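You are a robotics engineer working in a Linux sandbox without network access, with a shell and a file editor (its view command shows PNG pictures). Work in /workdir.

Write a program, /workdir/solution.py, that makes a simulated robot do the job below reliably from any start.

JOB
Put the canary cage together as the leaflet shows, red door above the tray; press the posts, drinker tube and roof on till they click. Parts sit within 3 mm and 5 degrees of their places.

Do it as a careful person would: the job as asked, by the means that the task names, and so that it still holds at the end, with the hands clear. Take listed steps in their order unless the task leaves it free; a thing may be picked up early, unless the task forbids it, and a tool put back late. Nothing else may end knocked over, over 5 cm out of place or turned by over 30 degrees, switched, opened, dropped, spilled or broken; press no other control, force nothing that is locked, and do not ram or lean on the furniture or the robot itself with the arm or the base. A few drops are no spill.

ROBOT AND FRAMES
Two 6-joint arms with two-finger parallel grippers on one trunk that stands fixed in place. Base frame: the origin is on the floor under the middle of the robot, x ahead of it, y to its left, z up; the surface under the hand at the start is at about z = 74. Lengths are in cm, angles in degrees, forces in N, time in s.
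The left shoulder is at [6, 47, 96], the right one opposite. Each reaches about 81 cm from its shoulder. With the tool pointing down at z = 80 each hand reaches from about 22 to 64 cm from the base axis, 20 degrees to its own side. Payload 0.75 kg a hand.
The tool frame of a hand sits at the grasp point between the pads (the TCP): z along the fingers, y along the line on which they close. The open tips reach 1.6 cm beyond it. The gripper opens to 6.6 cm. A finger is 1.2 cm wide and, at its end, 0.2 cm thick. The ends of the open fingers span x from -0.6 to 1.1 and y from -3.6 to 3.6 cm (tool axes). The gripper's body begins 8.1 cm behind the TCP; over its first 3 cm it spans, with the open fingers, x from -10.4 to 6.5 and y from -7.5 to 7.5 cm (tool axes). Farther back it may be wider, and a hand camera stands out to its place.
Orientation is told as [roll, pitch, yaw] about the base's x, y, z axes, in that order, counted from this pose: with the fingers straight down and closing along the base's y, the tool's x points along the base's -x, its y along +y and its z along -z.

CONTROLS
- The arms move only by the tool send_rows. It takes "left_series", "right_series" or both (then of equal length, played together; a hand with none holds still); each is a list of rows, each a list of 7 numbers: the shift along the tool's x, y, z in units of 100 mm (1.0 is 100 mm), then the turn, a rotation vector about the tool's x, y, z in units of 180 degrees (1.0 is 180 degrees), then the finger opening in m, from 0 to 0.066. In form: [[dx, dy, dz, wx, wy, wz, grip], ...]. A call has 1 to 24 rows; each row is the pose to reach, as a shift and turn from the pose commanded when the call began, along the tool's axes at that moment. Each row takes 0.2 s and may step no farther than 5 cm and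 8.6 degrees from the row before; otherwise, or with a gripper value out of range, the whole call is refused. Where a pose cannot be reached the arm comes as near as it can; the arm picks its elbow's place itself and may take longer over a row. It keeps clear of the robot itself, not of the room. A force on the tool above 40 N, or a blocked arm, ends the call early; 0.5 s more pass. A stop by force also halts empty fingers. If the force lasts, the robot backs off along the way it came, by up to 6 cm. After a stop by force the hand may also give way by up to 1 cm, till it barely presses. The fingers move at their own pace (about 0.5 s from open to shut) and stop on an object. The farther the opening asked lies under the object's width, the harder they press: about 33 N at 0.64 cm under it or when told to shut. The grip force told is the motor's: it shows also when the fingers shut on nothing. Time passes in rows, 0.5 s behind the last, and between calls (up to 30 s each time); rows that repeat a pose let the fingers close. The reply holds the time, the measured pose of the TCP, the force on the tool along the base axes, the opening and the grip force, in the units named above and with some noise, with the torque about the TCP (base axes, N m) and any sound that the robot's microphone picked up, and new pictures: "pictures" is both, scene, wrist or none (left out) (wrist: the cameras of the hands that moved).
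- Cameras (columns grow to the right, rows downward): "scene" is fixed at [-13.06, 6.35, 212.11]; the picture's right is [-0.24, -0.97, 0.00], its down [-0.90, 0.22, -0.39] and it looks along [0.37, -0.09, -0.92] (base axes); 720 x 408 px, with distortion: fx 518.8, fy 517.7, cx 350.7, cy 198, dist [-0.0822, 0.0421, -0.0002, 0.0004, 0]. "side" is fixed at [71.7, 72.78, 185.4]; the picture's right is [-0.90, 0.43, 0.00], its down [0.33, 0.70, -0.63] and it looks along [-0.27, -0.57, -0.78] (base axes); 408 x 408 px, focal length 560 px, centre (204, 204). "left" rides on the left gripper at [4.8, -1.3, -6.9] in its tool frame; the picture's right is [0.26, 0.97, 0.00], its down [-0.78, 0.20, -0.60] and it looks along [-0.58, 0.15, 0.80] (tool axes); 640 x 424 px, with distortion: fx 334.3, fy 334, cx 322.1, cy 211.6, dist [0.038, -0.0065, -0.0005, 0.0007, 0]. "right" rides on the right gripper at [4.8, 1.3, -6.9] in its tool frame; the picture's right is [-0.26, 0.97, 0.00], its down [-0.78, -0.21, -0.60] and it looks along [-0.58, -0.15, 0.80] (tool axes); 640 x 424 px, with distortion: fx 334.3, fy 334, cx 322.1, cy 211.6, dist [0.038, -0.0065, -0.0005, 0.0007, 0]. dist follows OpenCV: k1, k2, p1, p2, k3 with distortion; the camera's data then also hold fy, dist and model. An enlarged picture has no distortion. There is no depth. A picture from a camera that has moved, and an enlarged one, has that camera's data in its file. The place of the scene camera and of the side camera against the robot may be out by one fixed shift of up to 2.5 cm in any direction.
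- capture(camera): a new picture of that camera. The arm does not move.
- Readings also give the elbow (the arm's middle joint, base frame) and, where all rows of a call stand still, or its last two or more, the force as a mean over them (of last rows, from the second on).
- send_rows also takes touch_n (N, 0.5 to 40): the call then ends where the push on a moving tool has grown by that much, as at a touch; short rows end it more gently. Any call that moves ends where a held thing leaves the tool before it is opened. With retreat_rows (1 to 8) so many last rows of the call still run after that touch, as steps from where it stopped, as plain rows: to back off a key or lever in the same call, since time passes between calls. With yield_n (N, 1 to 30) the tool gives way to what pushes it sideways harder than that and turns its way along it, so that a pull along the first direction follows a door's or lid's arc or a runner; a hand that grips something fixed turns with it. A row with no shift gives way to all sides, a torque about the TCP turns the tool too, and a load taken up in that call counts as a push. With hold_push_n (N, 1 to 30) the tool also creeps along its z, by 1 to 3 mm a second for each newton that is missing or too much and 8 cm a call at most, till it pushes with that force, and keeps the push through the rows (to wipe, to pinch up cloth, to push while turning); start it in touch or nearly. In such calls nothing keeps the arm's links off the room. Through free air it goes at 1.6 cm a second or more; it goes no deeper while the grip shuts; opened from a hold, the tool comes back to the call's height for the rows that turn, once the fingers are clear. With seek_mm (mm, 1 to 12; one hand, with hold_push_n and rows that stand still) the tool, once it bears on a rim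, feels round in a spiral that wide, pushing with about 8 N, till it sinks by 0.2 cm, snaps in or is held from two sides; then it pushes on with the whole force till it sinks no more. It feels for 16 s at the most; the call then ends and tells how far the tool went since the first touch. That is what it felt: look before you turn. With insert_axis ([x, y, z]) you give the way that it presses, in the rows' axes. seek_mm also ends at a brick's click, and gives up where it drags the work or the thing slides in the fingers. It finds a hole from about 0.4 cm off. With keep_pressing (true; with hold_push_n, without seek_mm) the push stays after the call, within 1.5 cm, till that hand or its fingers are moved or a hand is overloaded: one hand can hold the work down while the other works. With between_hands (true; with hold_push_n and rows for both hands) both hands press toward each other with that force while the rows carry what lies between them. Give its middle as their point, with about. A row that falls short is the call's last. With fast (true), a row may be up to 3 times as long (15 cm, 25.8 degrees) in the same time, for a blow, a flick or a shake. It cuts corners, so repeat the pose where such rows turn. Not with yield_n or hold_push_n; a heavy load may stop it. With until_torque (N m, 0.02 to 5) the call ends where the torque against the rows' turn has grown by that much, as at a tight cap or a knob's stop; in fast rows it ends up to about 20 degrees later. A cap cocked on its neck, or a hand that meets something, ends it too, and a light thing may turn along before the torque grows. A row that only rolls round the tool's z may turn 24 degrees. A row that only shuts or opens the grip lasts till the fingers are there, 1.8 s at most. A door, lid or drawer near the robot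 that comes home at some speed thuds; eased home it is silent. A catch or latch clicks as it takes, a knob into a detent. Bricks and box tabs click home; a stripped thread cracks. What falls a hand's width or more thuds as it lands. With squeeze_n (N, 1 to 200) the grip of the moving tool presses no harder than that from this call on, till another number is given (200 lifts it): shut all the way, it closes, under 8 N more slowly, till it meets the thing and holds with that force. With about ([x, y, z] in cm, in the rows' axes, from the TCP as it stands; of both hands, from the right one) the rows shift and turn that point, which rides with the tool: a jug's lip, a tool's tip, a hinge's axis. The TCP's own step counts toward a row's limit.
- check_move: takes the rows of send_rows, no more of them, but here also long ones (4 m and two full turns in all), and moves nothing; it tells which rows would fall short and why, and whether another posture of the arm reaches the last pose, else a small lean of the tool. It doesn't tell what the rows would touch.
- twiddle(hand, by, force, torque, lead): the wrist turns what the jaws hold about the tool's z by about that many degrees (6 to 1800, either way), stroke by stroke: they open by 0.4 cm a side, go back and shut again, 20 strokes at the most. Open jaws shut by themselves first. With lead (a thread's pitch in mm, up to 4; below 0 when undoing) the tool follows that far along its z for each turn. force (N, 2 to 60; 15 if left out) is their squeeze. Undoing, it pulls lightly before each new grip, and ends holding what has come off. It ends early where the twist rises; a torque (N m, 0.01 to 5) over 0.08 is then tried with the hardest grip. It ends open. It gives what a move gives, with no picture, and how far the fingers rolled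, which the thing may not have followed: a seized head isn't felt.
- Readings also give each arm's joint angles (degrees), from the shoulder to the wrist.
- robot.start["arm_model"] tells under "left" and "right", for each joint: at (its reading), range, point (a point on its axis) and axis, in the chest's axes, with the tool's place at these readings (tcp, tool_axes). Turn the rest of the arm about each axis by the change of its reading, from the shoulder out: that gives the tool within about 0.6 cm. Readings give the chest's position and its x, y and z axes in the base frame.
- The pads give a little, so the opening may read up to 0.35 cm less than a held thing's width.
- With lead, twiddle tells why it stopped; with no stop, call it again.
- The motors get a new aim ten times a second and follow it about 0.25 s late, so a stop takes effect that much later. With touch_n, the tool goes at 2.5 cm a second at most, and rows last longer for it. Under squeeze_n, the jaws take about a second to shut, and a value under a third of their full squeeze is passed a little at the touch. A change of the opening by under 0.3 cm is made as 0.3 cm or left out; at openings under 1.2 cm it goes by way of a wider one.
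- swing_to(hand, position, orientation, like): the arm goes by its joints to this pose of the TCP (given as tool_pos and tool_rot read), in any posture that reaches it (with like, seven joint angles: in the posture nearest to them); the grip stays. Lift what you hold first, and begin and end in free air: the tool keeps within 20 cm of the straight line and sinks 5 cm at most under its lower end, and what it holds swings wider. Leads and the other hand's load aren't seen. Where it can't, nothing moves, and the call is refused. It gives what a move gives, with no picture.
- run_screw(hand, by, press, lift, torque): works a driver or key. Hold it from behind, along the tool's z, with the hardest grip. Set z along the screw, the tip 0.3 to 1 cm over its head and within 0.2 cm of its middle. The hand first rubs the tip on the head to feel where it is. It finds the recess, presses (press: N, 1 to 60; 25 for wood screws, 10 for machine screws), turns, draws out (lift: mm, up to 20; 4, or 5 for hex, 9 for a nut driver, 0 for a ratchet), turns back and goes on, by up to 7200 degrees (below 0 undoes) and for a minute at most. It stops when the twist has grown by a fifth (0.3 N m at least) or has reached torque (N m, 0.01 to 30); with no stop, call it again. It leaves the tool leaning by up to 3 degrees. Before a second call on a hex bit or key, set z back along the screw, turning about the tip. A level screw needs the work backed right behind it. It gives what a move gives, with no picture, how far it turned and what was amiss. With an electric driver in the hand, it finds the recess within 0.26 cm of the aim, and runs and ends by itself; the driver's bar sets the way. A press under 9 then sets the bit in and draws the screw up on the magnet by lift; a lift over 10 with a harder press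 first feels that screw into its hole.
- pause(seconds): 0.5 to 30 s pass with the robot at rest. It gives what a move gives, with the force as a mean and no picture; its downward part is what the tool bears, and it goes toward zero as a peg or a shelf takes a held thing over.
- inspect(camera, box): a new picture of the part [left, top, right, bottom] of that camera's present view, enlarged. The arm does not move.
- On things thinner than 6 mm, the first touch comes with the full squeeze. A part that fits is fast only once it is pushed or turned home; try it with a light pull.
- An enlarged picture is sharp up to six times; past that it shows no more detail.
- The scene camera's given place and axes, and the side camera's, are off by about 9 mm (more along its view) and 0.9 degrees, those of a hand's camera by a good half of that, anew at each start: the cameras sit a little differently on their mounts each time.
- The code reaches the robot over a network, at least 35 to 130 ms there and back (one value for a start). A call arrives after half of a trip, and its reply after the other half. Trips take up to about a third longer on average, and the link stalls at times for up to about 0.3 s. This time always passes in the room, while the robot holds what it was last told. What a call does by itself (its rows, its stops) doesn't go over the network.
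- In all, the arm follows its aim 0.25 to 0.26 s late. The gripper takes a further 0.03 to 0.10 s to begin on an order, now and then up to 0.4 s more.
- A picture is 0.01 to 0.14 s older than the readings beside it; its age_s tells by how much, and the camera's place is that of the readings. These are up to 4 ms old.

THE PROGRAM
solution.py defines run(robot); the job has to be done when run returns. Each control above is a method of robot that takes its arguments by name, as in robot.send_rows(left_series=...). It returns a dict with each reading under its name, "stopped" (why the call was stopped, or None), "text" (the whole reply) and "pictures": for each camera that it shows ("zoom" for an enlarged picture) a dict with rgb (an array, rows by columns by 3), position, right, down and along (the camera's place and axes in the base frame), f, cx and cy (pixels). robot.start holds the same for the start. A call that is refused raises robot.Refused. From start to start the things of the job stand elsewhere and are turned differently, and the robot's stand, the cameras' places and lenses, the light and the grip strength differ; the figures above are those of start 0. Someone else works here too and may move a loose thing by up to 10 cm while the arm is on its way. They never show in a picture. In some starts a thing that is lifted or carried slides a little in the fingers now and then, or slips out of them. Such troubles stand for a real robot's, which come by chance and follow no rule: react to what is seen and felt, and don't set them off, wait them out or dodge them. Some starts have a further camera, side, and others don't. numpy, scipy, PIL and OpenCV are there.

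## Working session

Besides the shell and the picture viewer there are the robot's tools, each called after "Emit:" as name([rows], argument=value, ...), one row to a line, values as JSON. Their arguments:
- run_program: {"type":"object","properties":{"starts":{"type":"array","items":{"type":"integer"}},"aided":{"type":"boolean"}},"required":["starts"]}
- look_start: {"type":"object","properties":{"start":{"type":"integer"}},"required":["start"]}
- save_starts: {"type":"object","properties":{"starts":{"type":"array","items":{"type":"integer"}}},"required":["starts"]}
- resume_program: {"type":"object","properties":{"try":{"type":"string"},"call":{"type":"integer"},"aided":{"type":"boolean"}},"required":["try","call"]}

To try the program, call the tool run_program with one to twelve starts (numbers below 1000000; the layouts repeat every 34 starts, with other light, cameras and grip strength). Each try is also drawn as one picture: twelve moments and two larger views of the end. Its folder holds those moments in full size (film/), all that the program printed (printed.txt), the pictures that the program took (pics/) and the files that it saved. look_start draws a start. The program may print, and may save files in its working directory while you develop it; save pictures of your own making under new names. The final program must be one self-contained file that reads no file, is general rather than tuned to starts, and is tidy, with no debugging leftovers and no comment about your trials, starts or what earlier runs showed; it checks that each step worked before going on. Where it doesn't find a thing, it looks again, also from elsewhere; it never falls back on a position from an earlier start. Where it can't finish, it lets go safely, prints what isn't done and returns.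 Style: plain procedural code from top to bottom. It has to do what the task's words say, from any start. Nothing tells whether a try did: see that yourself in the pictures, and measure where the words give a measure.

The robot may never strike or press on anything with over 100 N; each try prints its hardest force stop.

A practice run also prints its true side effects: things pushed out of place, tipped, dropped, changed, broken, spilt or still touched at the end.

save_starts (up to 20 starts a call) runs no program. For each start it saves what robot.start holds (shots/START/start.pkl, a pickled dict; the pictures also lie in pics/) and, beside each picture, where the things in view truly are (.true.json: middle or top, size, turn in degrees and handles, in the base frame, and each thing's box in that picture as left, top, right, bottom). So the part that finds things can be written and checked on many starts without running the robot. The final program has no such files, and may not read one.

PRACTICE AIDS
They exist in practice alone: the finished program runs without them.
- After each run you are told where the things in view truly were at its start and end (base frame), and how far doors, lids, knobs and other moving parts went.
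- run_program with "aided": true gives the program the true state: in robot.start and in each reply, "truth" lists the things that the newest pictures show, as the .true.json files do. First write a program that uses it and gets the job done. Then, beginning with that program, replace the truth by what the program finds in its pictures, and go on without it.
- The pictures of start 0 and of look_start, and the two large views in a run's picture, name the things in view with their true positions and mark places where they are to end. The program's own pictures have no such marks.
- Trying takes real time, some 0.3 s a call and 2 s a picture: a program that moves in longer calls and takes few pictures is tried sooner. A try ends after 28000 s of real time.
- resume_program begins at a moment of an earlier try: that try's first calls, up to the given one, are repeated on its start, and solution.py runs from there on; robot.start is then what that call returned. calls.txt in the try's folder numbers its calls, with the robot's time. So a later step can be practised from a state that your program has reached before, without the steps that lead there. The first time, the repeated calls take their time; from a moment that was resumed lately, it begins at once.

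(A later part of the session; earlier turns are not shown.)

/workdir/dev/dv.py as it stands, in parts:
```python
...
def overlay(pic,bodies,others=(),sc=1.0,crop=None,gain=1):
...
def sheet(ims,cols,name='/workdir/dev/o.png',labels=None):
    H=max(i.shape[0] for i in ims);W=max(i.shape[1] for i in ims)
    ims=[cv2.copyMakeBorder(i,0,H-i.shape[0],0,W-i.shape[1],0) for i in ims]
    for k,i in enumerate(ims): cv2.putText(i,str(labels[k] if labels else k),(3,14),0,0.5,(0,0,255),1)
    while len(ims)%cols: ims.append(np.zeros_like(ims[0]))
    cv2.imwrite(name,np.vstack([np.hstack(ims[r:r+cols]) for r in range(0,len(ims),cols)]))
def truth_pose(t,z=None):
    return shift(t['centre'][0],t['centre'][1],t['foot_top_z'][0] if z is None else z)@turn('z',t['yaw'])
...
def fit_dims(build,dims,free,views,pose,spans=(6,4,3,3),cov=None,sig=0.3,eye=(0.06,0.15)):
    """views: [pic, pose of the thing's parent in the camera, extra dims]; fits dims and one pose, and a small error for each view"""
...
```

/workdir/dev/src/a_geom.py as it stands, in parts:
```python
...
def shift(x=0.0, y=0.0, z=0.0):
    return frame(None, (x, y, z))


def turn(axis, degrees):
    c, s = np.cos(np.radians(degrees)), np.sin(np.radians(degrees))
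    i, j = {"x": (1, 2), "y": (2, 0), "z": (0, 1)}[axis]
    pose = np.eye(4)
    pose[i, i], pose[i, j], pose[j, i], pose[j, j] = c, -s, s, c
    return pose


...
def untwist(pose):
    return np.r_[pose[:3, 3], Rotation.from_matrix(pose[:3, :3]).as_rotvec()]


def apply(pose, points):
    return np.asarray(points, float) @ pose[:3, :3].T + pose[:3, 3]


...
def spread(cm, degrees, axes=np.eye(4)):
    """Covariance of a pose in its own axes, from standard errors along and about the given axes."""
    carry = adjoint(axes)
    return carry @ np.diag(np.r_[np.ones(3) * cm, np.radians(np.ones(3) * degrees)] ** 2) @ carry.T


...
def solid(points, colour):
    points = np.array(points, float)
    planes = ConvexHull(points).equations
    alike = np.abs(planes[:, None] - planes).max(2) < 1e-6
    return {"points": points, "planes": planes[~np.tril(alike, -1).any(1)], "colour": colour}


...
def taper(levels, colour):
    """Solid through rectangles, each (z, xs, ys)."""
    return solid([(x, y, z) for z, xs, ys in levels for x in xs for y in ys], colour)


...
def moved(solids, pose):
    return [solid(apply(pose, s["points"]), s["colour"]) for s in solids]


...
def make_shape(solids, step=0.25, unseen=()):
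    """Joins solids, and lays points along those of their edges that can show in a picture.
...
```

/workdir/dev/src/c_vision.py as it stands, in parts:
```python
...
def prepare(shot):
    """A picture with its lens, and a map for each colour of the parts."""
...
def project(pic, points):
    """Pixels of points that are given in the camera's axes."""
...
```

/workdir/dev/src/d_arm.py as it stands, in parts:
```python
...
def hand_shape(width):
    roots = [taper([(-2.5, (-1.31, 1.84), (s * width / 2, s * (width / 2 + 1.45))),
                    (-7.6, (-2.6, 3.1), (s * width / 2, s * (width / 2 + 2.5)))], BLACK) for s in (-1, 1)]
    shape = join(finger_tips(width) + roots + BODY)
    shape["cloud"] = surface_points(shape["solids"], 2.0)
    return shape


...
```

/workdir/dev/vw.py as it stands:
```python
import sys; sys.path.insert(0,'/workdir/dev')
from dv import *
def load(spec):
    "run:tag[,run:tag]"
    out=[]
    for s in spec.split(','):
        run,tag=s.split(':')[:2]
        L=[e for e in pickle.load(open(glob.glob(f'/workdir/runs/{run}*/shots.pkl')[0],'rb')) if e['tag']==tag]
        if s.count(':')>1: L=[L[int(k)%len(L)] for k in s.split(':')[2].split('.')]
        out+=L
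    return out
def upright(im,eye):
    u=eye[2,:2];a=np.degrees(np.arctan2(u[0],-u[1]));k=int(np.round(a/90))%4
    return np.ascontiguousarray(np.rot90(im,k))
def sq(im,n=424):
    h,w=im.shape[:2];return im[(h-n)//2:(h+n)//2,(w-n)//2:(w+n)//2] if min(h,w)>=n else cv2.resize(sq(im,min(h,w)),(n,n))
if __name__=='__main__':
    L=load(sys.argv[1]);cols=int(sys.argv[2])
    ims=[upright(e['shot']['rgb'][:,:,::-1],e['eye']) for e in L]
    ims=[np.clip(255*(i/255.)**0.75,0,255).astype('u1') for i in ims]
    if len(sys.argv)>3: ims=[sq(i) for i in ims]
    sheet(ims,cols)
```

View /workdir/dev/o.png

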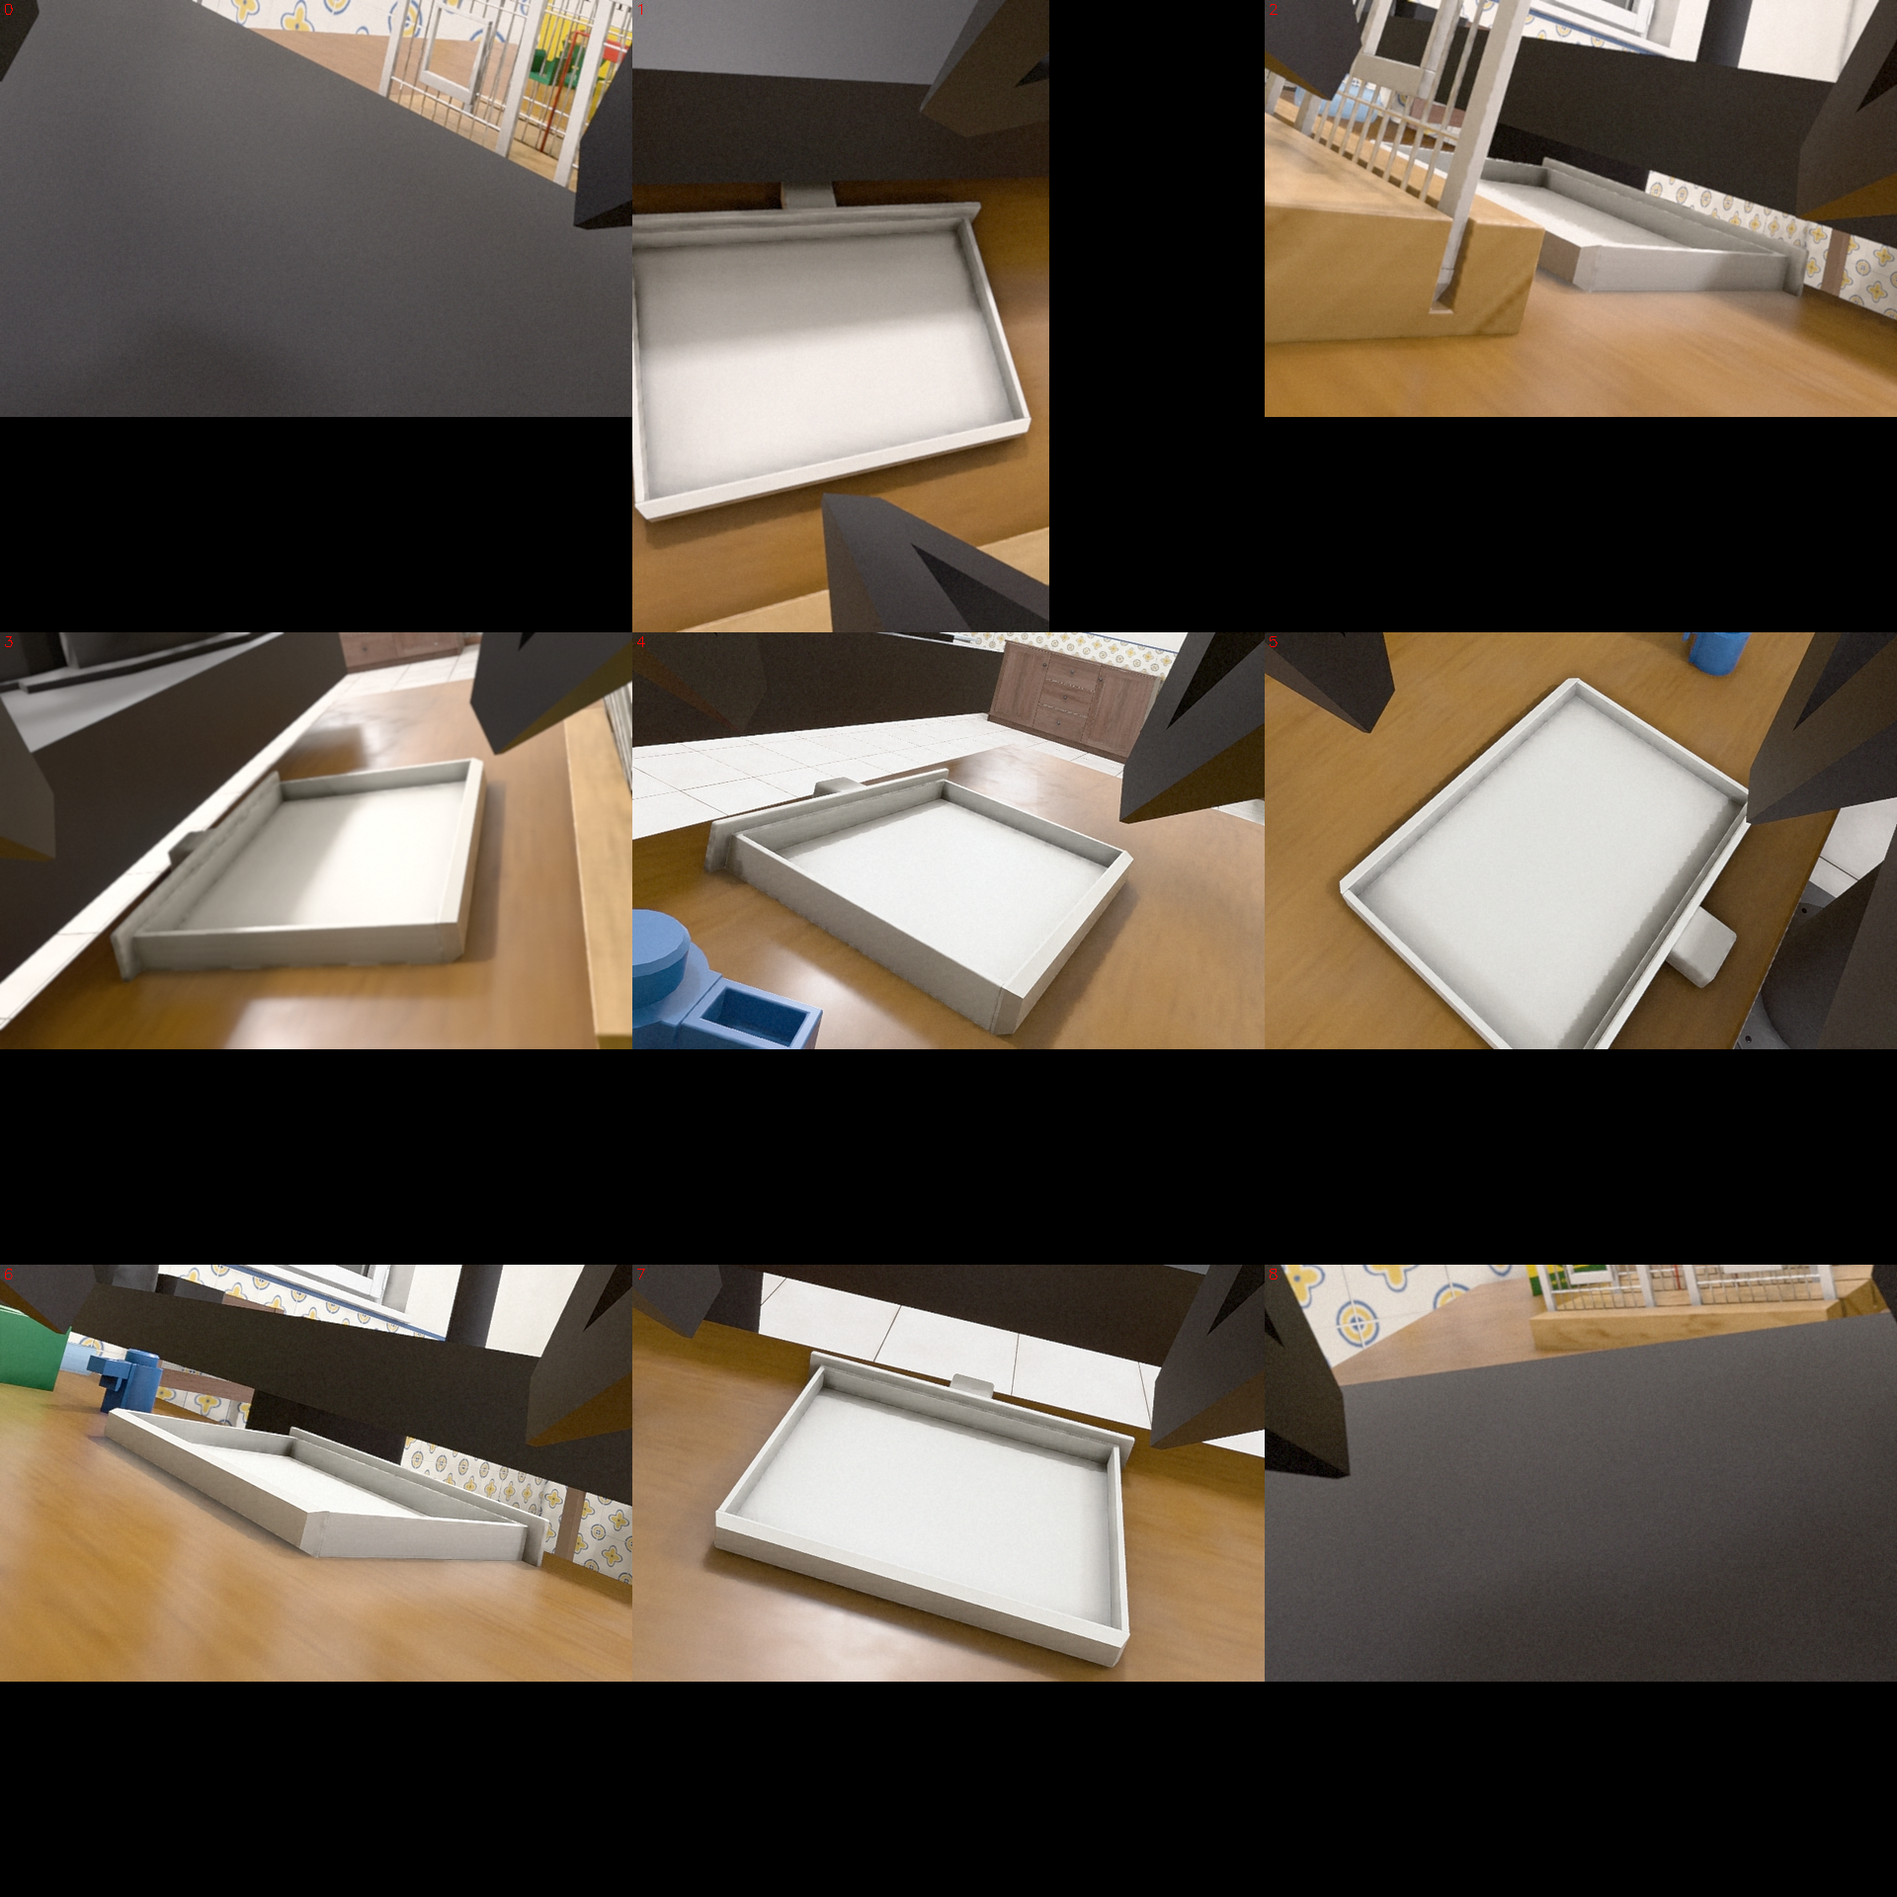

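```bash
cd /workdir/dev; cat > wb.py <<'E'
"model workbench"
from vw import *
def tp(e,name,k=0):
    return truth_pose([t for t in e['truth'] if t['name']==name][k])
T0={}
def truth0(s):
    if s not in T0:
        T0[s]=json.load(open(f'/workdir/shots/{s}/pics/000_scene.true.json'))
    return T0[s]
def views_of(L,par=None):
    V=[]
    for e in L:
        pic=prepare(e['shot']);back=inv(e['eye'])
        pic['others']=[(hand_shape(round(e['widths'][h],1)),back@e['tools'][h]) for h in HANDS]+[(DECK_SHAPE,back)]
        V.append([pic,back@(np.eye(4) if par is None else par(e)),{}])
    return V
def draw(shape,V,poses,cols=3,sc=1.5,pad=15,size=620,plain=False):
    ims=[]
    for (pic,_,ex),P in zip(V,poses):
        sh=shape(ex) if callable(shape) else shape
        px=project(pic,apply(P,sh['corners']));lo=np.clip(px.min(0)-pad,0,pic['size']);hi=np.clip(px.max(0)+pad,0,pic['size'])
        s=min(size/max((hi-lo).max(),1),4)
        g=np.clip(150/np.percentile(pic['rgb'],70),1,2)
        im=overlay(pic,[] if plain else [(sh,P)],pic['others'],sc=s,crop=np.r_[lo,hi],gain=g)
        ims.append(upright(im,inv(P)))
    sheet(ims,cols)
def rect(pic,P,xs,ys,sc=40,grid=1,gain=None):
    "the picture thrown onto the plane z=0 of pose P (in camera axes)"
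    X,Y=np.meshgrid(np.arange(xs[0],xs[1],1/sc)+.5/sc,np.arange(ys[1],ys[0],-1/sc)-.5/sc)
    px=project(pic,apply(P,np.stack([X,Y,0*X],-1)))
    im=cv2.remap(pic['rgb'][:,:,::-1],px[...,0].astype('f4'),px[...,1].astype('f4'),cv2.INTER_CUBIC)
    g=gain or np.clip(190/np.percentile(im,90),1,3)
    im=np.clip(im*g,0,255).astype('u1').copy()
    for x in np.arange(np.ceil(xs[0]/grid)*grid,xs[1],grid):
        u=int((x-xs[0])*sc);cv2.putText(im,'%g'%round(x,2),(u+2,im.shape[0]-3),0,.35,(0,0,255),1)
        for y in np.arange(np.ceil(ys[0]/grid)*grid,ys[1],grid):
            v=int((ys[1]-y)*sc);cv2.drawMarker(im,(u,v),(255,0,255),cv2.MARKER_CROSS,4,1)
    for y in np.arange(np.ceil(ys[0]/grid)*grid,ys[1],grid):
        cv2.putText(im,'%g'%round(y,2),(2,int((ys[1]-y)*sc)-2),0,.35,(0,0,255),1)
    return im
XZ=turn('x',90);YZ=turn('z',90)@turn('x',90)
def N(d): return SimpleNamespace(**d)
E
cat > m_tray.py <<'E'
from wb import *
def build(d):
    d=N(d);W=WHITE
    S=[box((-d.w,d.w),(d.f,d.r),(0,d.b),W),box((-9,9),(d.f-d.t,d.f),(0,2),W),box((-d.kw,d.kw),(-7.4,d.f-d.t),(d.k0,d.k1),W),
       box((-d.w,d.w),(d.f,d.f+d.fw),(0,d.h),W)]
    S+=[box((s*d.w,s*(d.w-d.sw)),(d.f,d.r),(0,d.h),W) for s in(-1,1)]
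    S+=[solid([(x*s,y,z) for s in(-1,1) for x,y,zs in((d.w,d.r,(0,d.h)),(d.w2,7.4,(d.z0,d.z1))) for z in zs],W)]
    return make_shape(S)
D=dict(w=8.3,f=-5.1,r=6.9,b=.2,t=.3,kw=1.3,k0=.6,k1=1.4,h=1.5,fw=.2,sw=.25,w2=8.0,z0=.2,z1=1.35)
L=load('013_start0:tray:1.2.3,013_start24:tray:0.1.2.3,013_start7:tray')
V=views_of(L,lambda e:tp(e,'dirt tray'))
D,P,C=fit_dims(build,D,list(D),V,np.eye(4),spans=(12,8,5,4,3),eye=(.15,.5),cov=spread(.1,.5))
print(untwist(P));draw(build(D),V,C,4,size=480)
E
python3 m_tray.py
```

```text
w=8.330(0.006) f=-5.009(0.007) r=6.794(0.005) b=0.211(0.010) t=0.383(0.005) kw=1.195(0.007) k0=0.278(0.020) k1=1.702(0.010) h=1.466(0.003) fw=0.205(0.006) sw=0.296(0.004) w2=8.079(0.015) z0=0.182(0.009) z1=1.336(0.006) shares [0.66 0.49 0.37 0.61 0.89 0.63 0.81 0.83 0.81 0.5  0.5  0.71]
[ 0.12  0.01  0.    0.01 -0.   -0.  ]
```

View /workdir/dev/o.png

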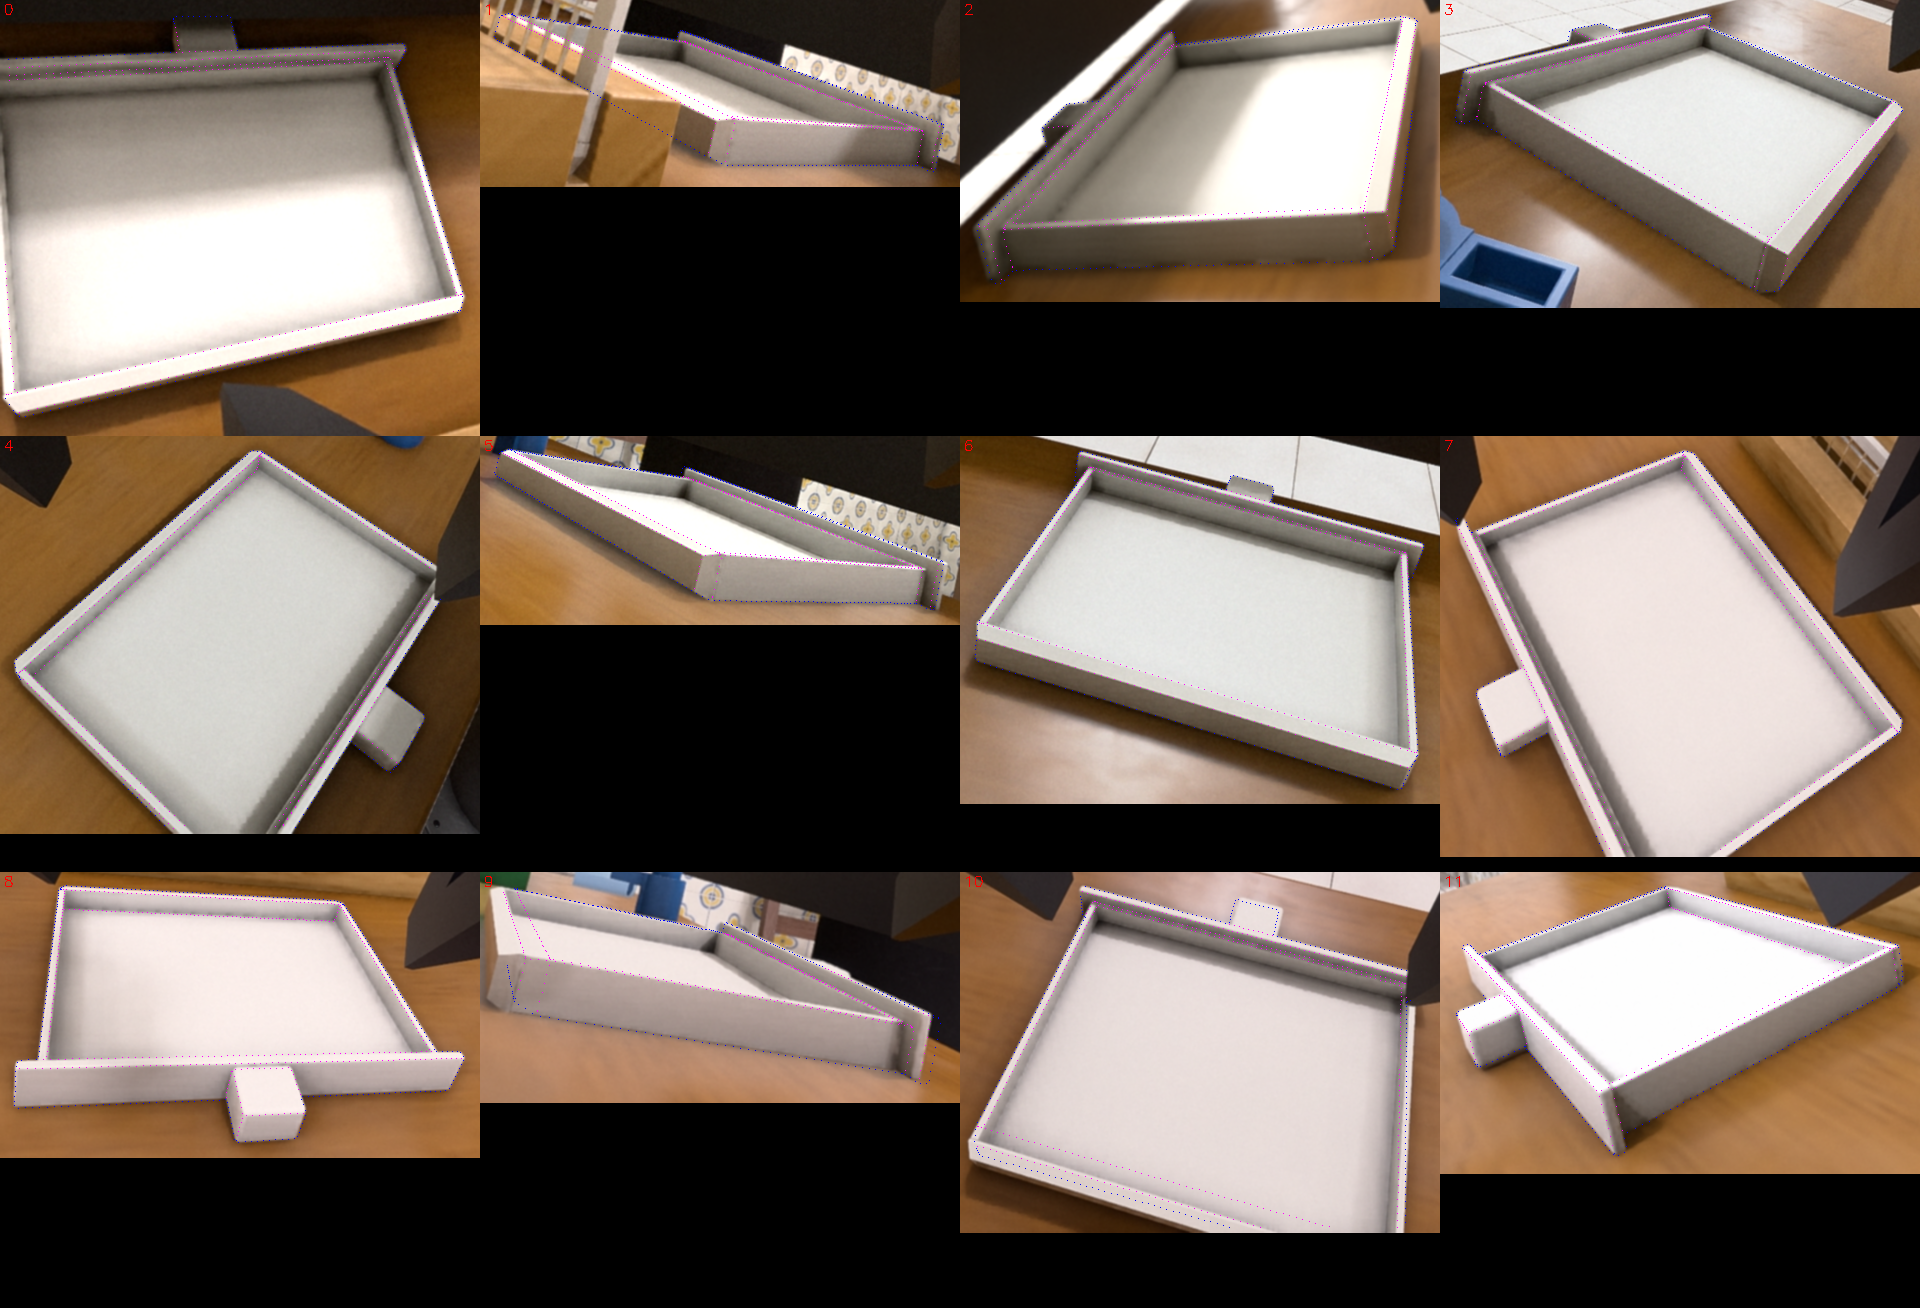

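```bash
cd /workdir/dev; cat > m_grille.py <<'E'
from wb import *
def build(d):
    d=N(d);W=WHITE
    S=[box((-d.c,d.c),(-5.1,5.1),(0,d.h),W),box((-d.tx,d.tx),(-d.ty,d.ty),(d.h,2.2),W)]
    for s in(-1,1): S+=[box((s*8.9,s*d.x),(-5.1,5.1),(0,d.h),W),box((-8.9,8.9),(s*5.1,s*d.y),(0,d.h),W)]
    return make_shape(S)
D=dict(c=.7,h=.4,tx=.25,ty=1.7,x=8.3,y=4.5)
L=load('013_start0:grille,013_start24:grille,013_start7:grille')
V=views_of(L,lambda e:tp(e,'floor grille'))
D,P,C=fit_dims(build,D,list(D),V,np.eye(4),spans=(12,8,5,4,3),eye=(.15,.5),cov=spread(.1,.5))
print(untwist(P));draw(build(D),V,C,4,size=480)
E
python3 m_grille.py
```

```text
c=0.604(0.003) h=0.430(0.003) tx=0.273(0.004) ty=1.563(0.006) x=8.302(0.004) y=4.596(0.002) shares [0.52 0.53 0.53 0.   0.85 0.83 0.46 0.37 0.84 0.84 0.84 0.64 0.32]
[-0.13 -0.04 -0.11  0.01 -0.    0.  ]
```

View /workdir/dev/o.png

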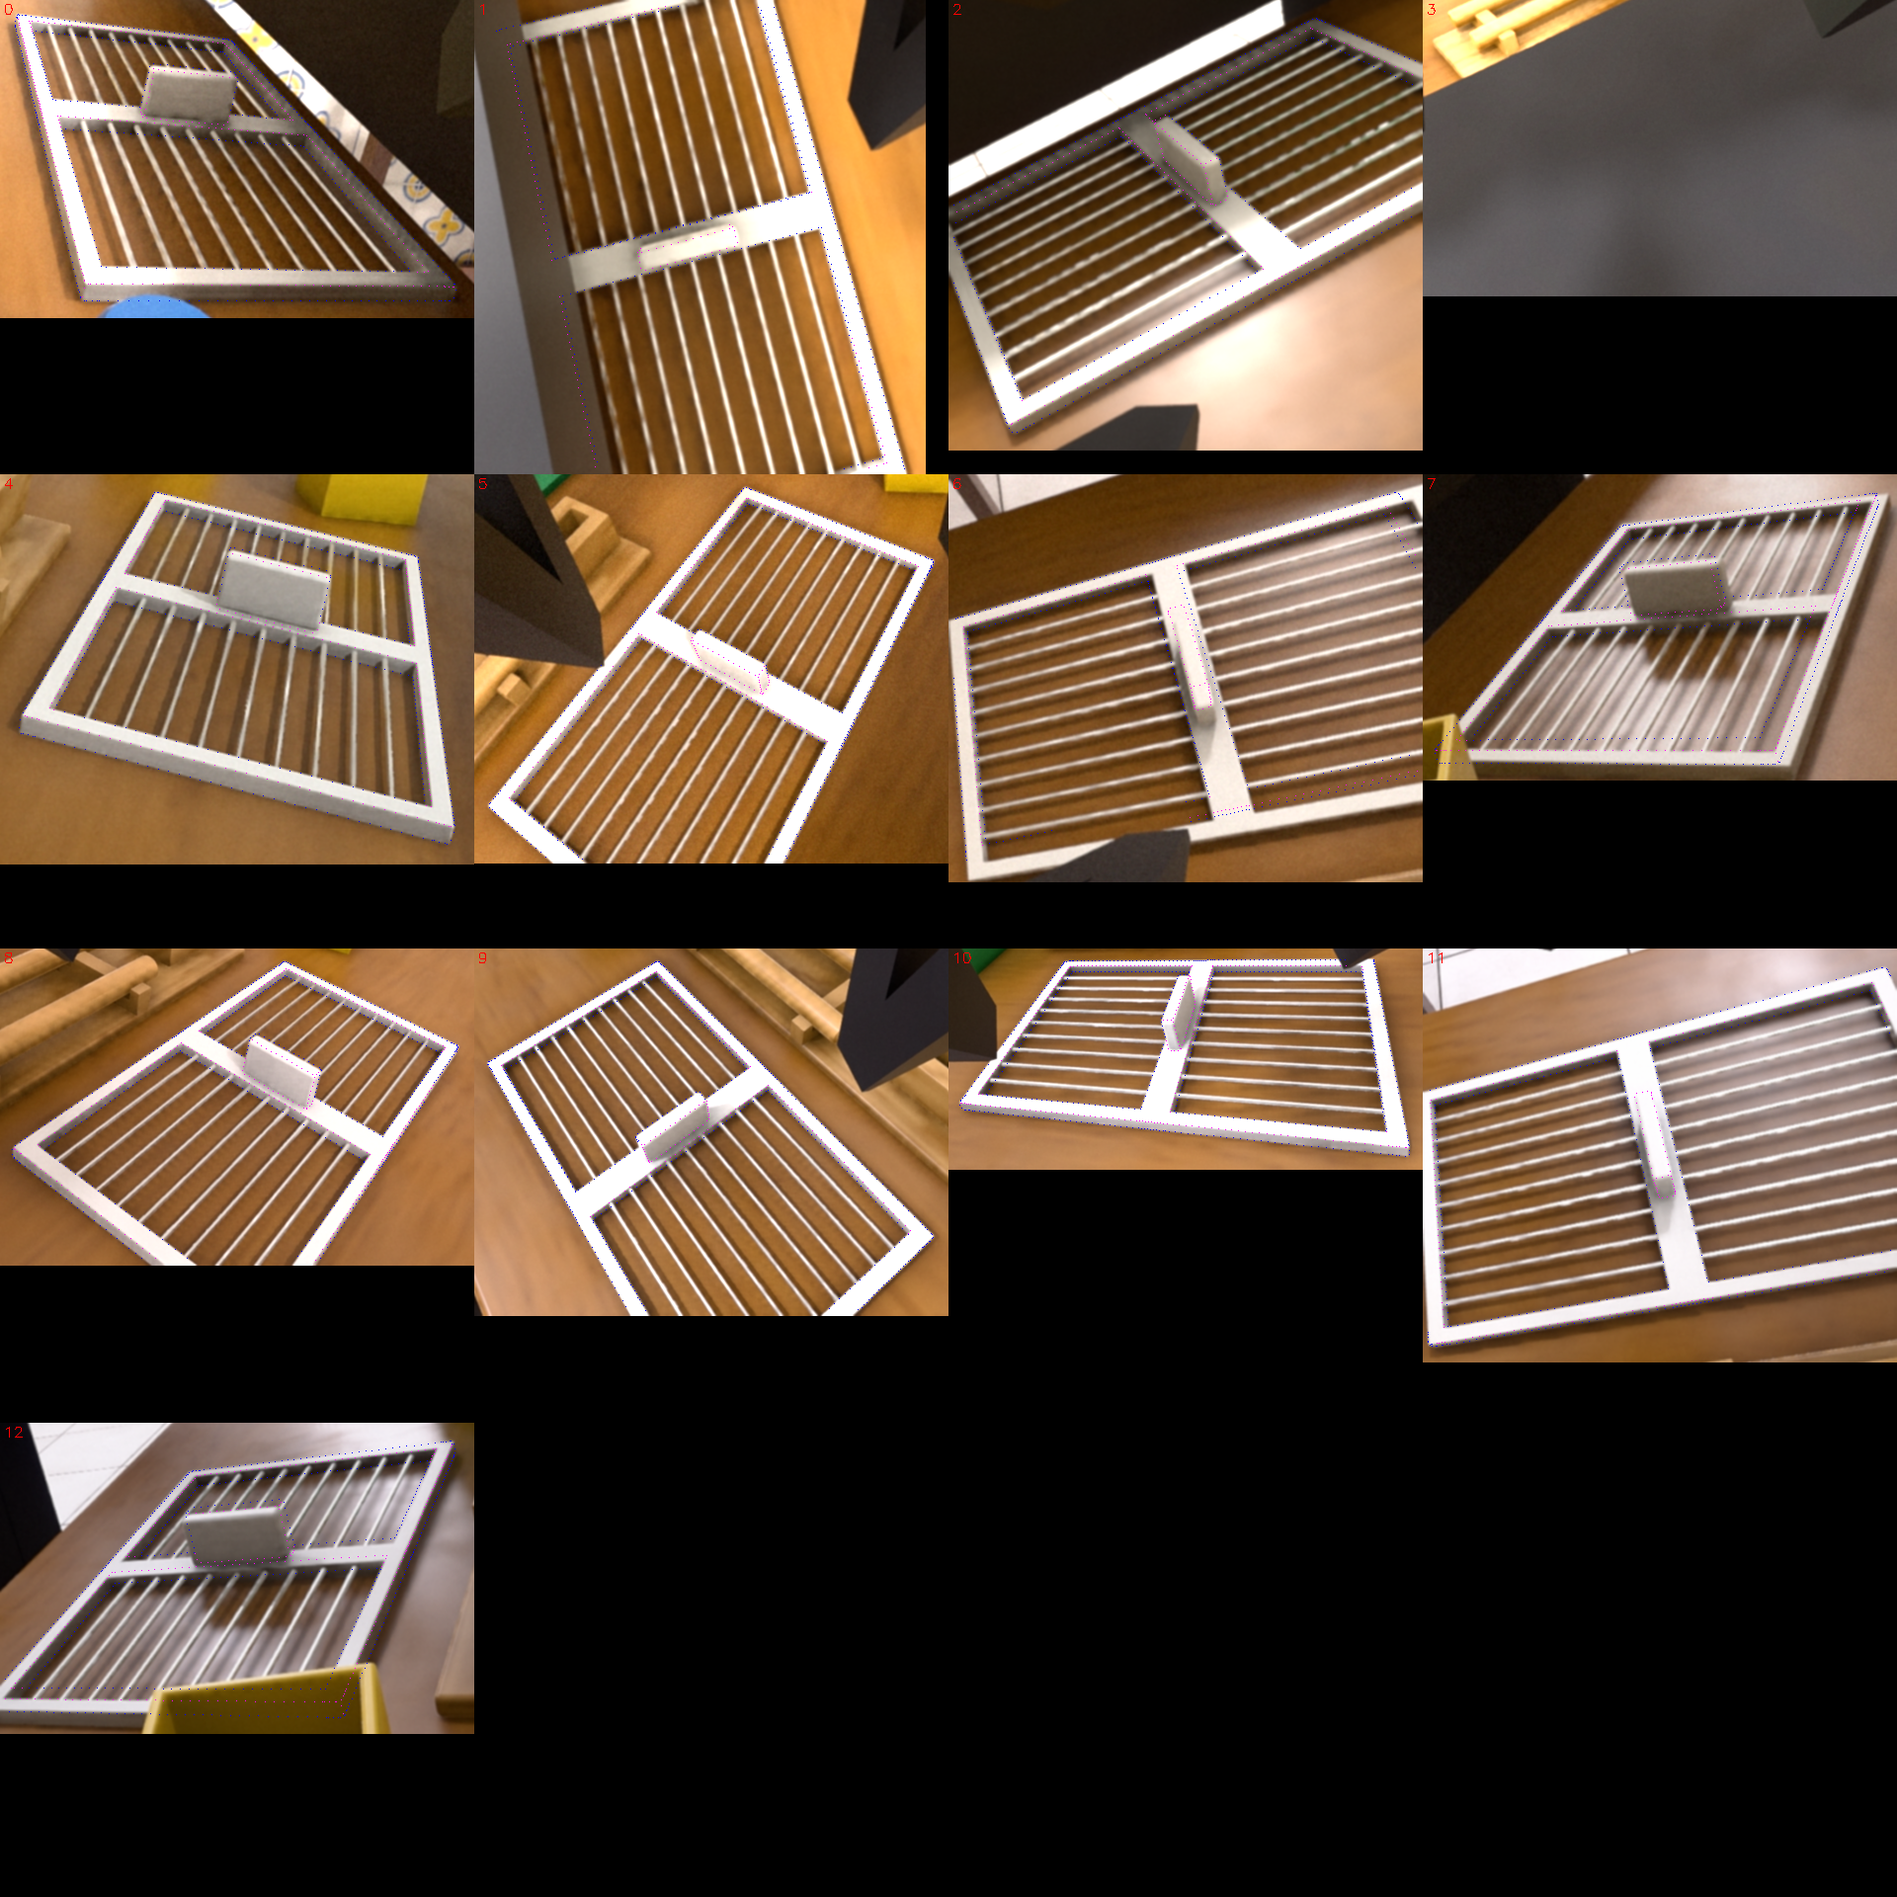

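```bash
cd /workdir/dev; cat > m_post.py <<'E'
from wb import *
def post(d):
    G=GREEN
    S=[box((-d.c,d.c),(-d.c,d.c),(d.z0,d.z2),G),rod([(d.z2,d.r),(d.z3,d.r),(16.9,d.r2)],G)]
    for a in range(4): S+=moved([taper([(d.z0,(d.g,d.w),(d.g,d.w)),(d.z1,(d.g,d.w),(d.g,d.w)),(d.z2,(d.g2,d.w),(d.g2,d.w))],G)],turn('z',90*a))
    return S
def build(d):
    d=N(d);P=post(d)
    S=[s for k in range(4) for s in moved(P,shift(y=d.p*(k-1.5),z=d.b))]
    S+=[box((-d.rx,d.rx),(-d.ry,d.ry),(0,d.z0+d.b),WOOD)]
    return make_shape(S)
D=dict(c=.45,z0=1.6,z1=15.2,z2=15.8,z3=16.7,r=.33,r2=.2,g=.25,g2=.4,w=.9,p=5,b=.6,rx=2,ry=10)
def par(e):
    P=[truth_pose(t,74) for t in e['truth'] if t['name']=='corner post']
    d=P[2][:3,3]-P[0][:3,3];d/=norm(d)
    return shift(*(P[1][:3,3]+2.5*d))@turn('z',np.degrees(np.arctan2(d[1],d[0]))-90)
if __name__=='__main__':
    L=load('013_start0:posts,013_start24:posts,013_start7:posts,013_start0:pin,013_start24:pin,013_start7:pin')
    V=views_of(L,par)
    D,P,C=fit_dims(build,D,[k for k in D if k!='b'],V,np.eye(4),spans=(14,10,7,5,4),eye=(.2,.5),cov=spread(.1,.5),sig=.5)
    print(untwist(P));k=[0,1,2,3,4,5,6,7,12,13,16,17];draw(build(D),[V[i] for i in k],[C[i] for i in k],4,size=480)
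    pickle.dump((D,C),open('/tmp/post.pkl','wb'))
E
python3 m_post.py
```

```text
c=0.405(0.005) z0=1.683(0.011) z1=15.267(0.023) z2=15.802(0.004) z3=16.764(0.005) r=0.349(0.003) r2=0.210(0.006) g=0.245(0.001) g2=0.396(0.003) w=0.902(0.001) p=5.027(0.006) rx=2.211(0.004) ry=10.057(0.014) shares [0.84 0.76 0.5  0.62 0.83 0.46 0.83 0.68 0.65 0.62 0.62 0.74 0.75 0.4  0.71 0.47 0.18 0.53 0.47 0.2  0.08 0.16 0.14 0.46]
[-0.05  0.02 -0.04 -0.    0.   -0.  ]
```

View /workdir/dev/o.png

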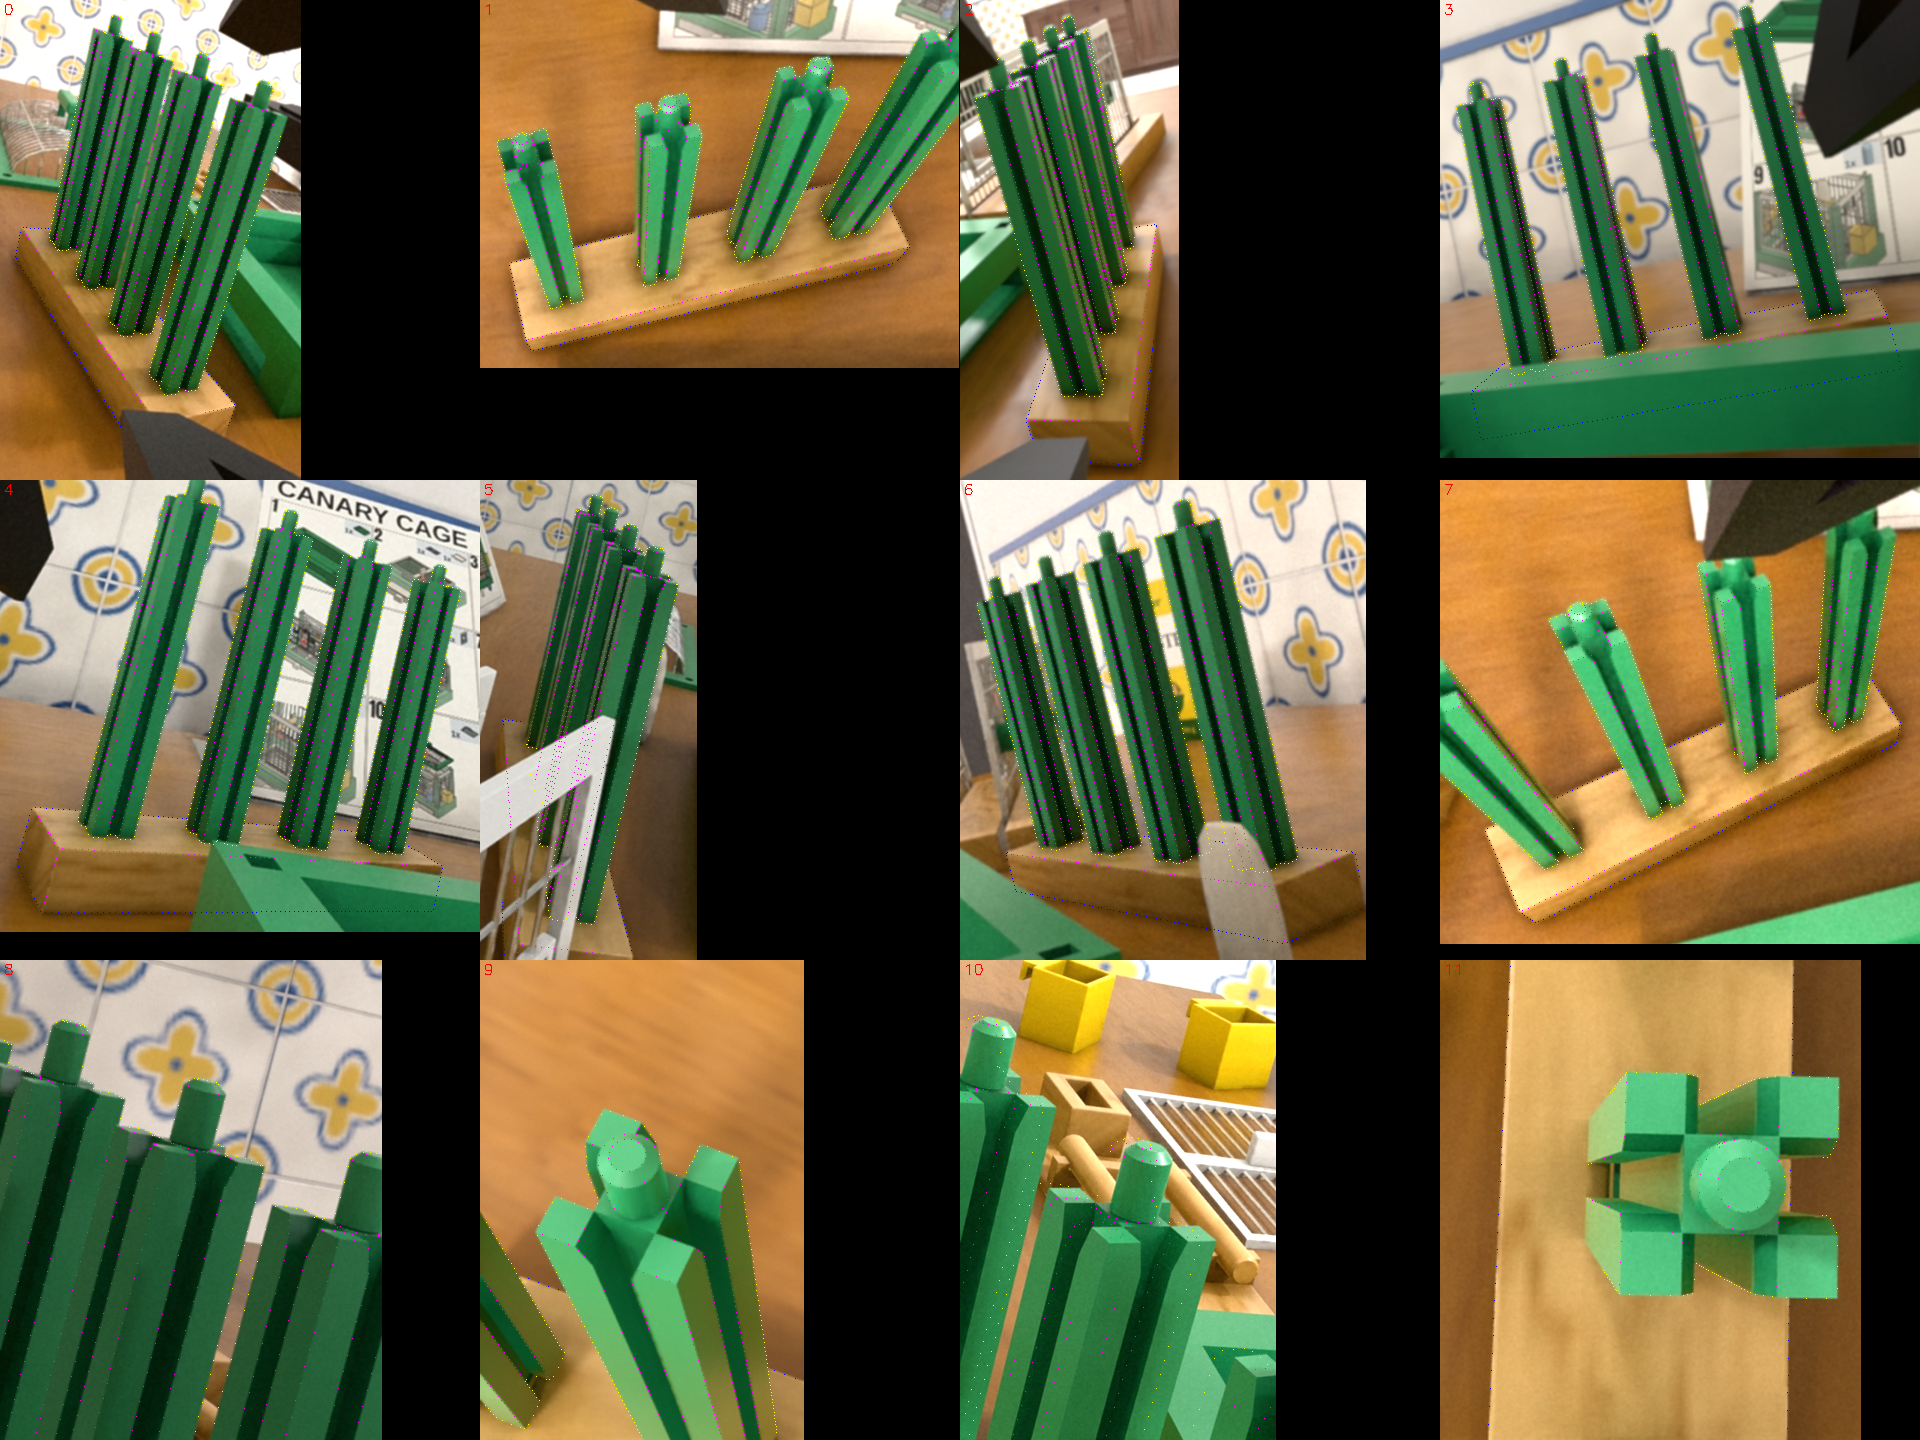

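```bash
cd /workdir/dev; cat > /tmp/a.py <<'E'
from wb import *
ims=[]
for s in(0,7,24):
    L=load(f'013_start{s}:scene');V=views_of(L)
    ims.append(rect(V[0][0],V[0][1]@shift(z=74.8),(30,80),(-70,-10),sc=12,grid=5))
sheet(ims,3)
E
PYTHONPATH=. python3 /tmp/a.py
```

```text
Traceback (most recent call last):
  File "/tmp/a.py", line 1, in <module>
    from wb import *
  File "/workdir/dev/wb.py", line 2, in <module>
    from vw import *
  File "/workdir/dev/vw.py", line 2, in <module>
    from dv import *
  File "/workdir/dev/dv.py", line 13, in <module>
    exec(compile(open(_f).read(),_f,'exec'),globals())
    ~~~~^^^^^^^^^^^^^^^^^^^^^^^^^^^^^^^^^^^^^^^^^^^^^^
  File "/workdir/dev/src/a_geom.py", line 5, in <module>
    import cv2
ModuleNotFoundError: No module named 'cv2'
```

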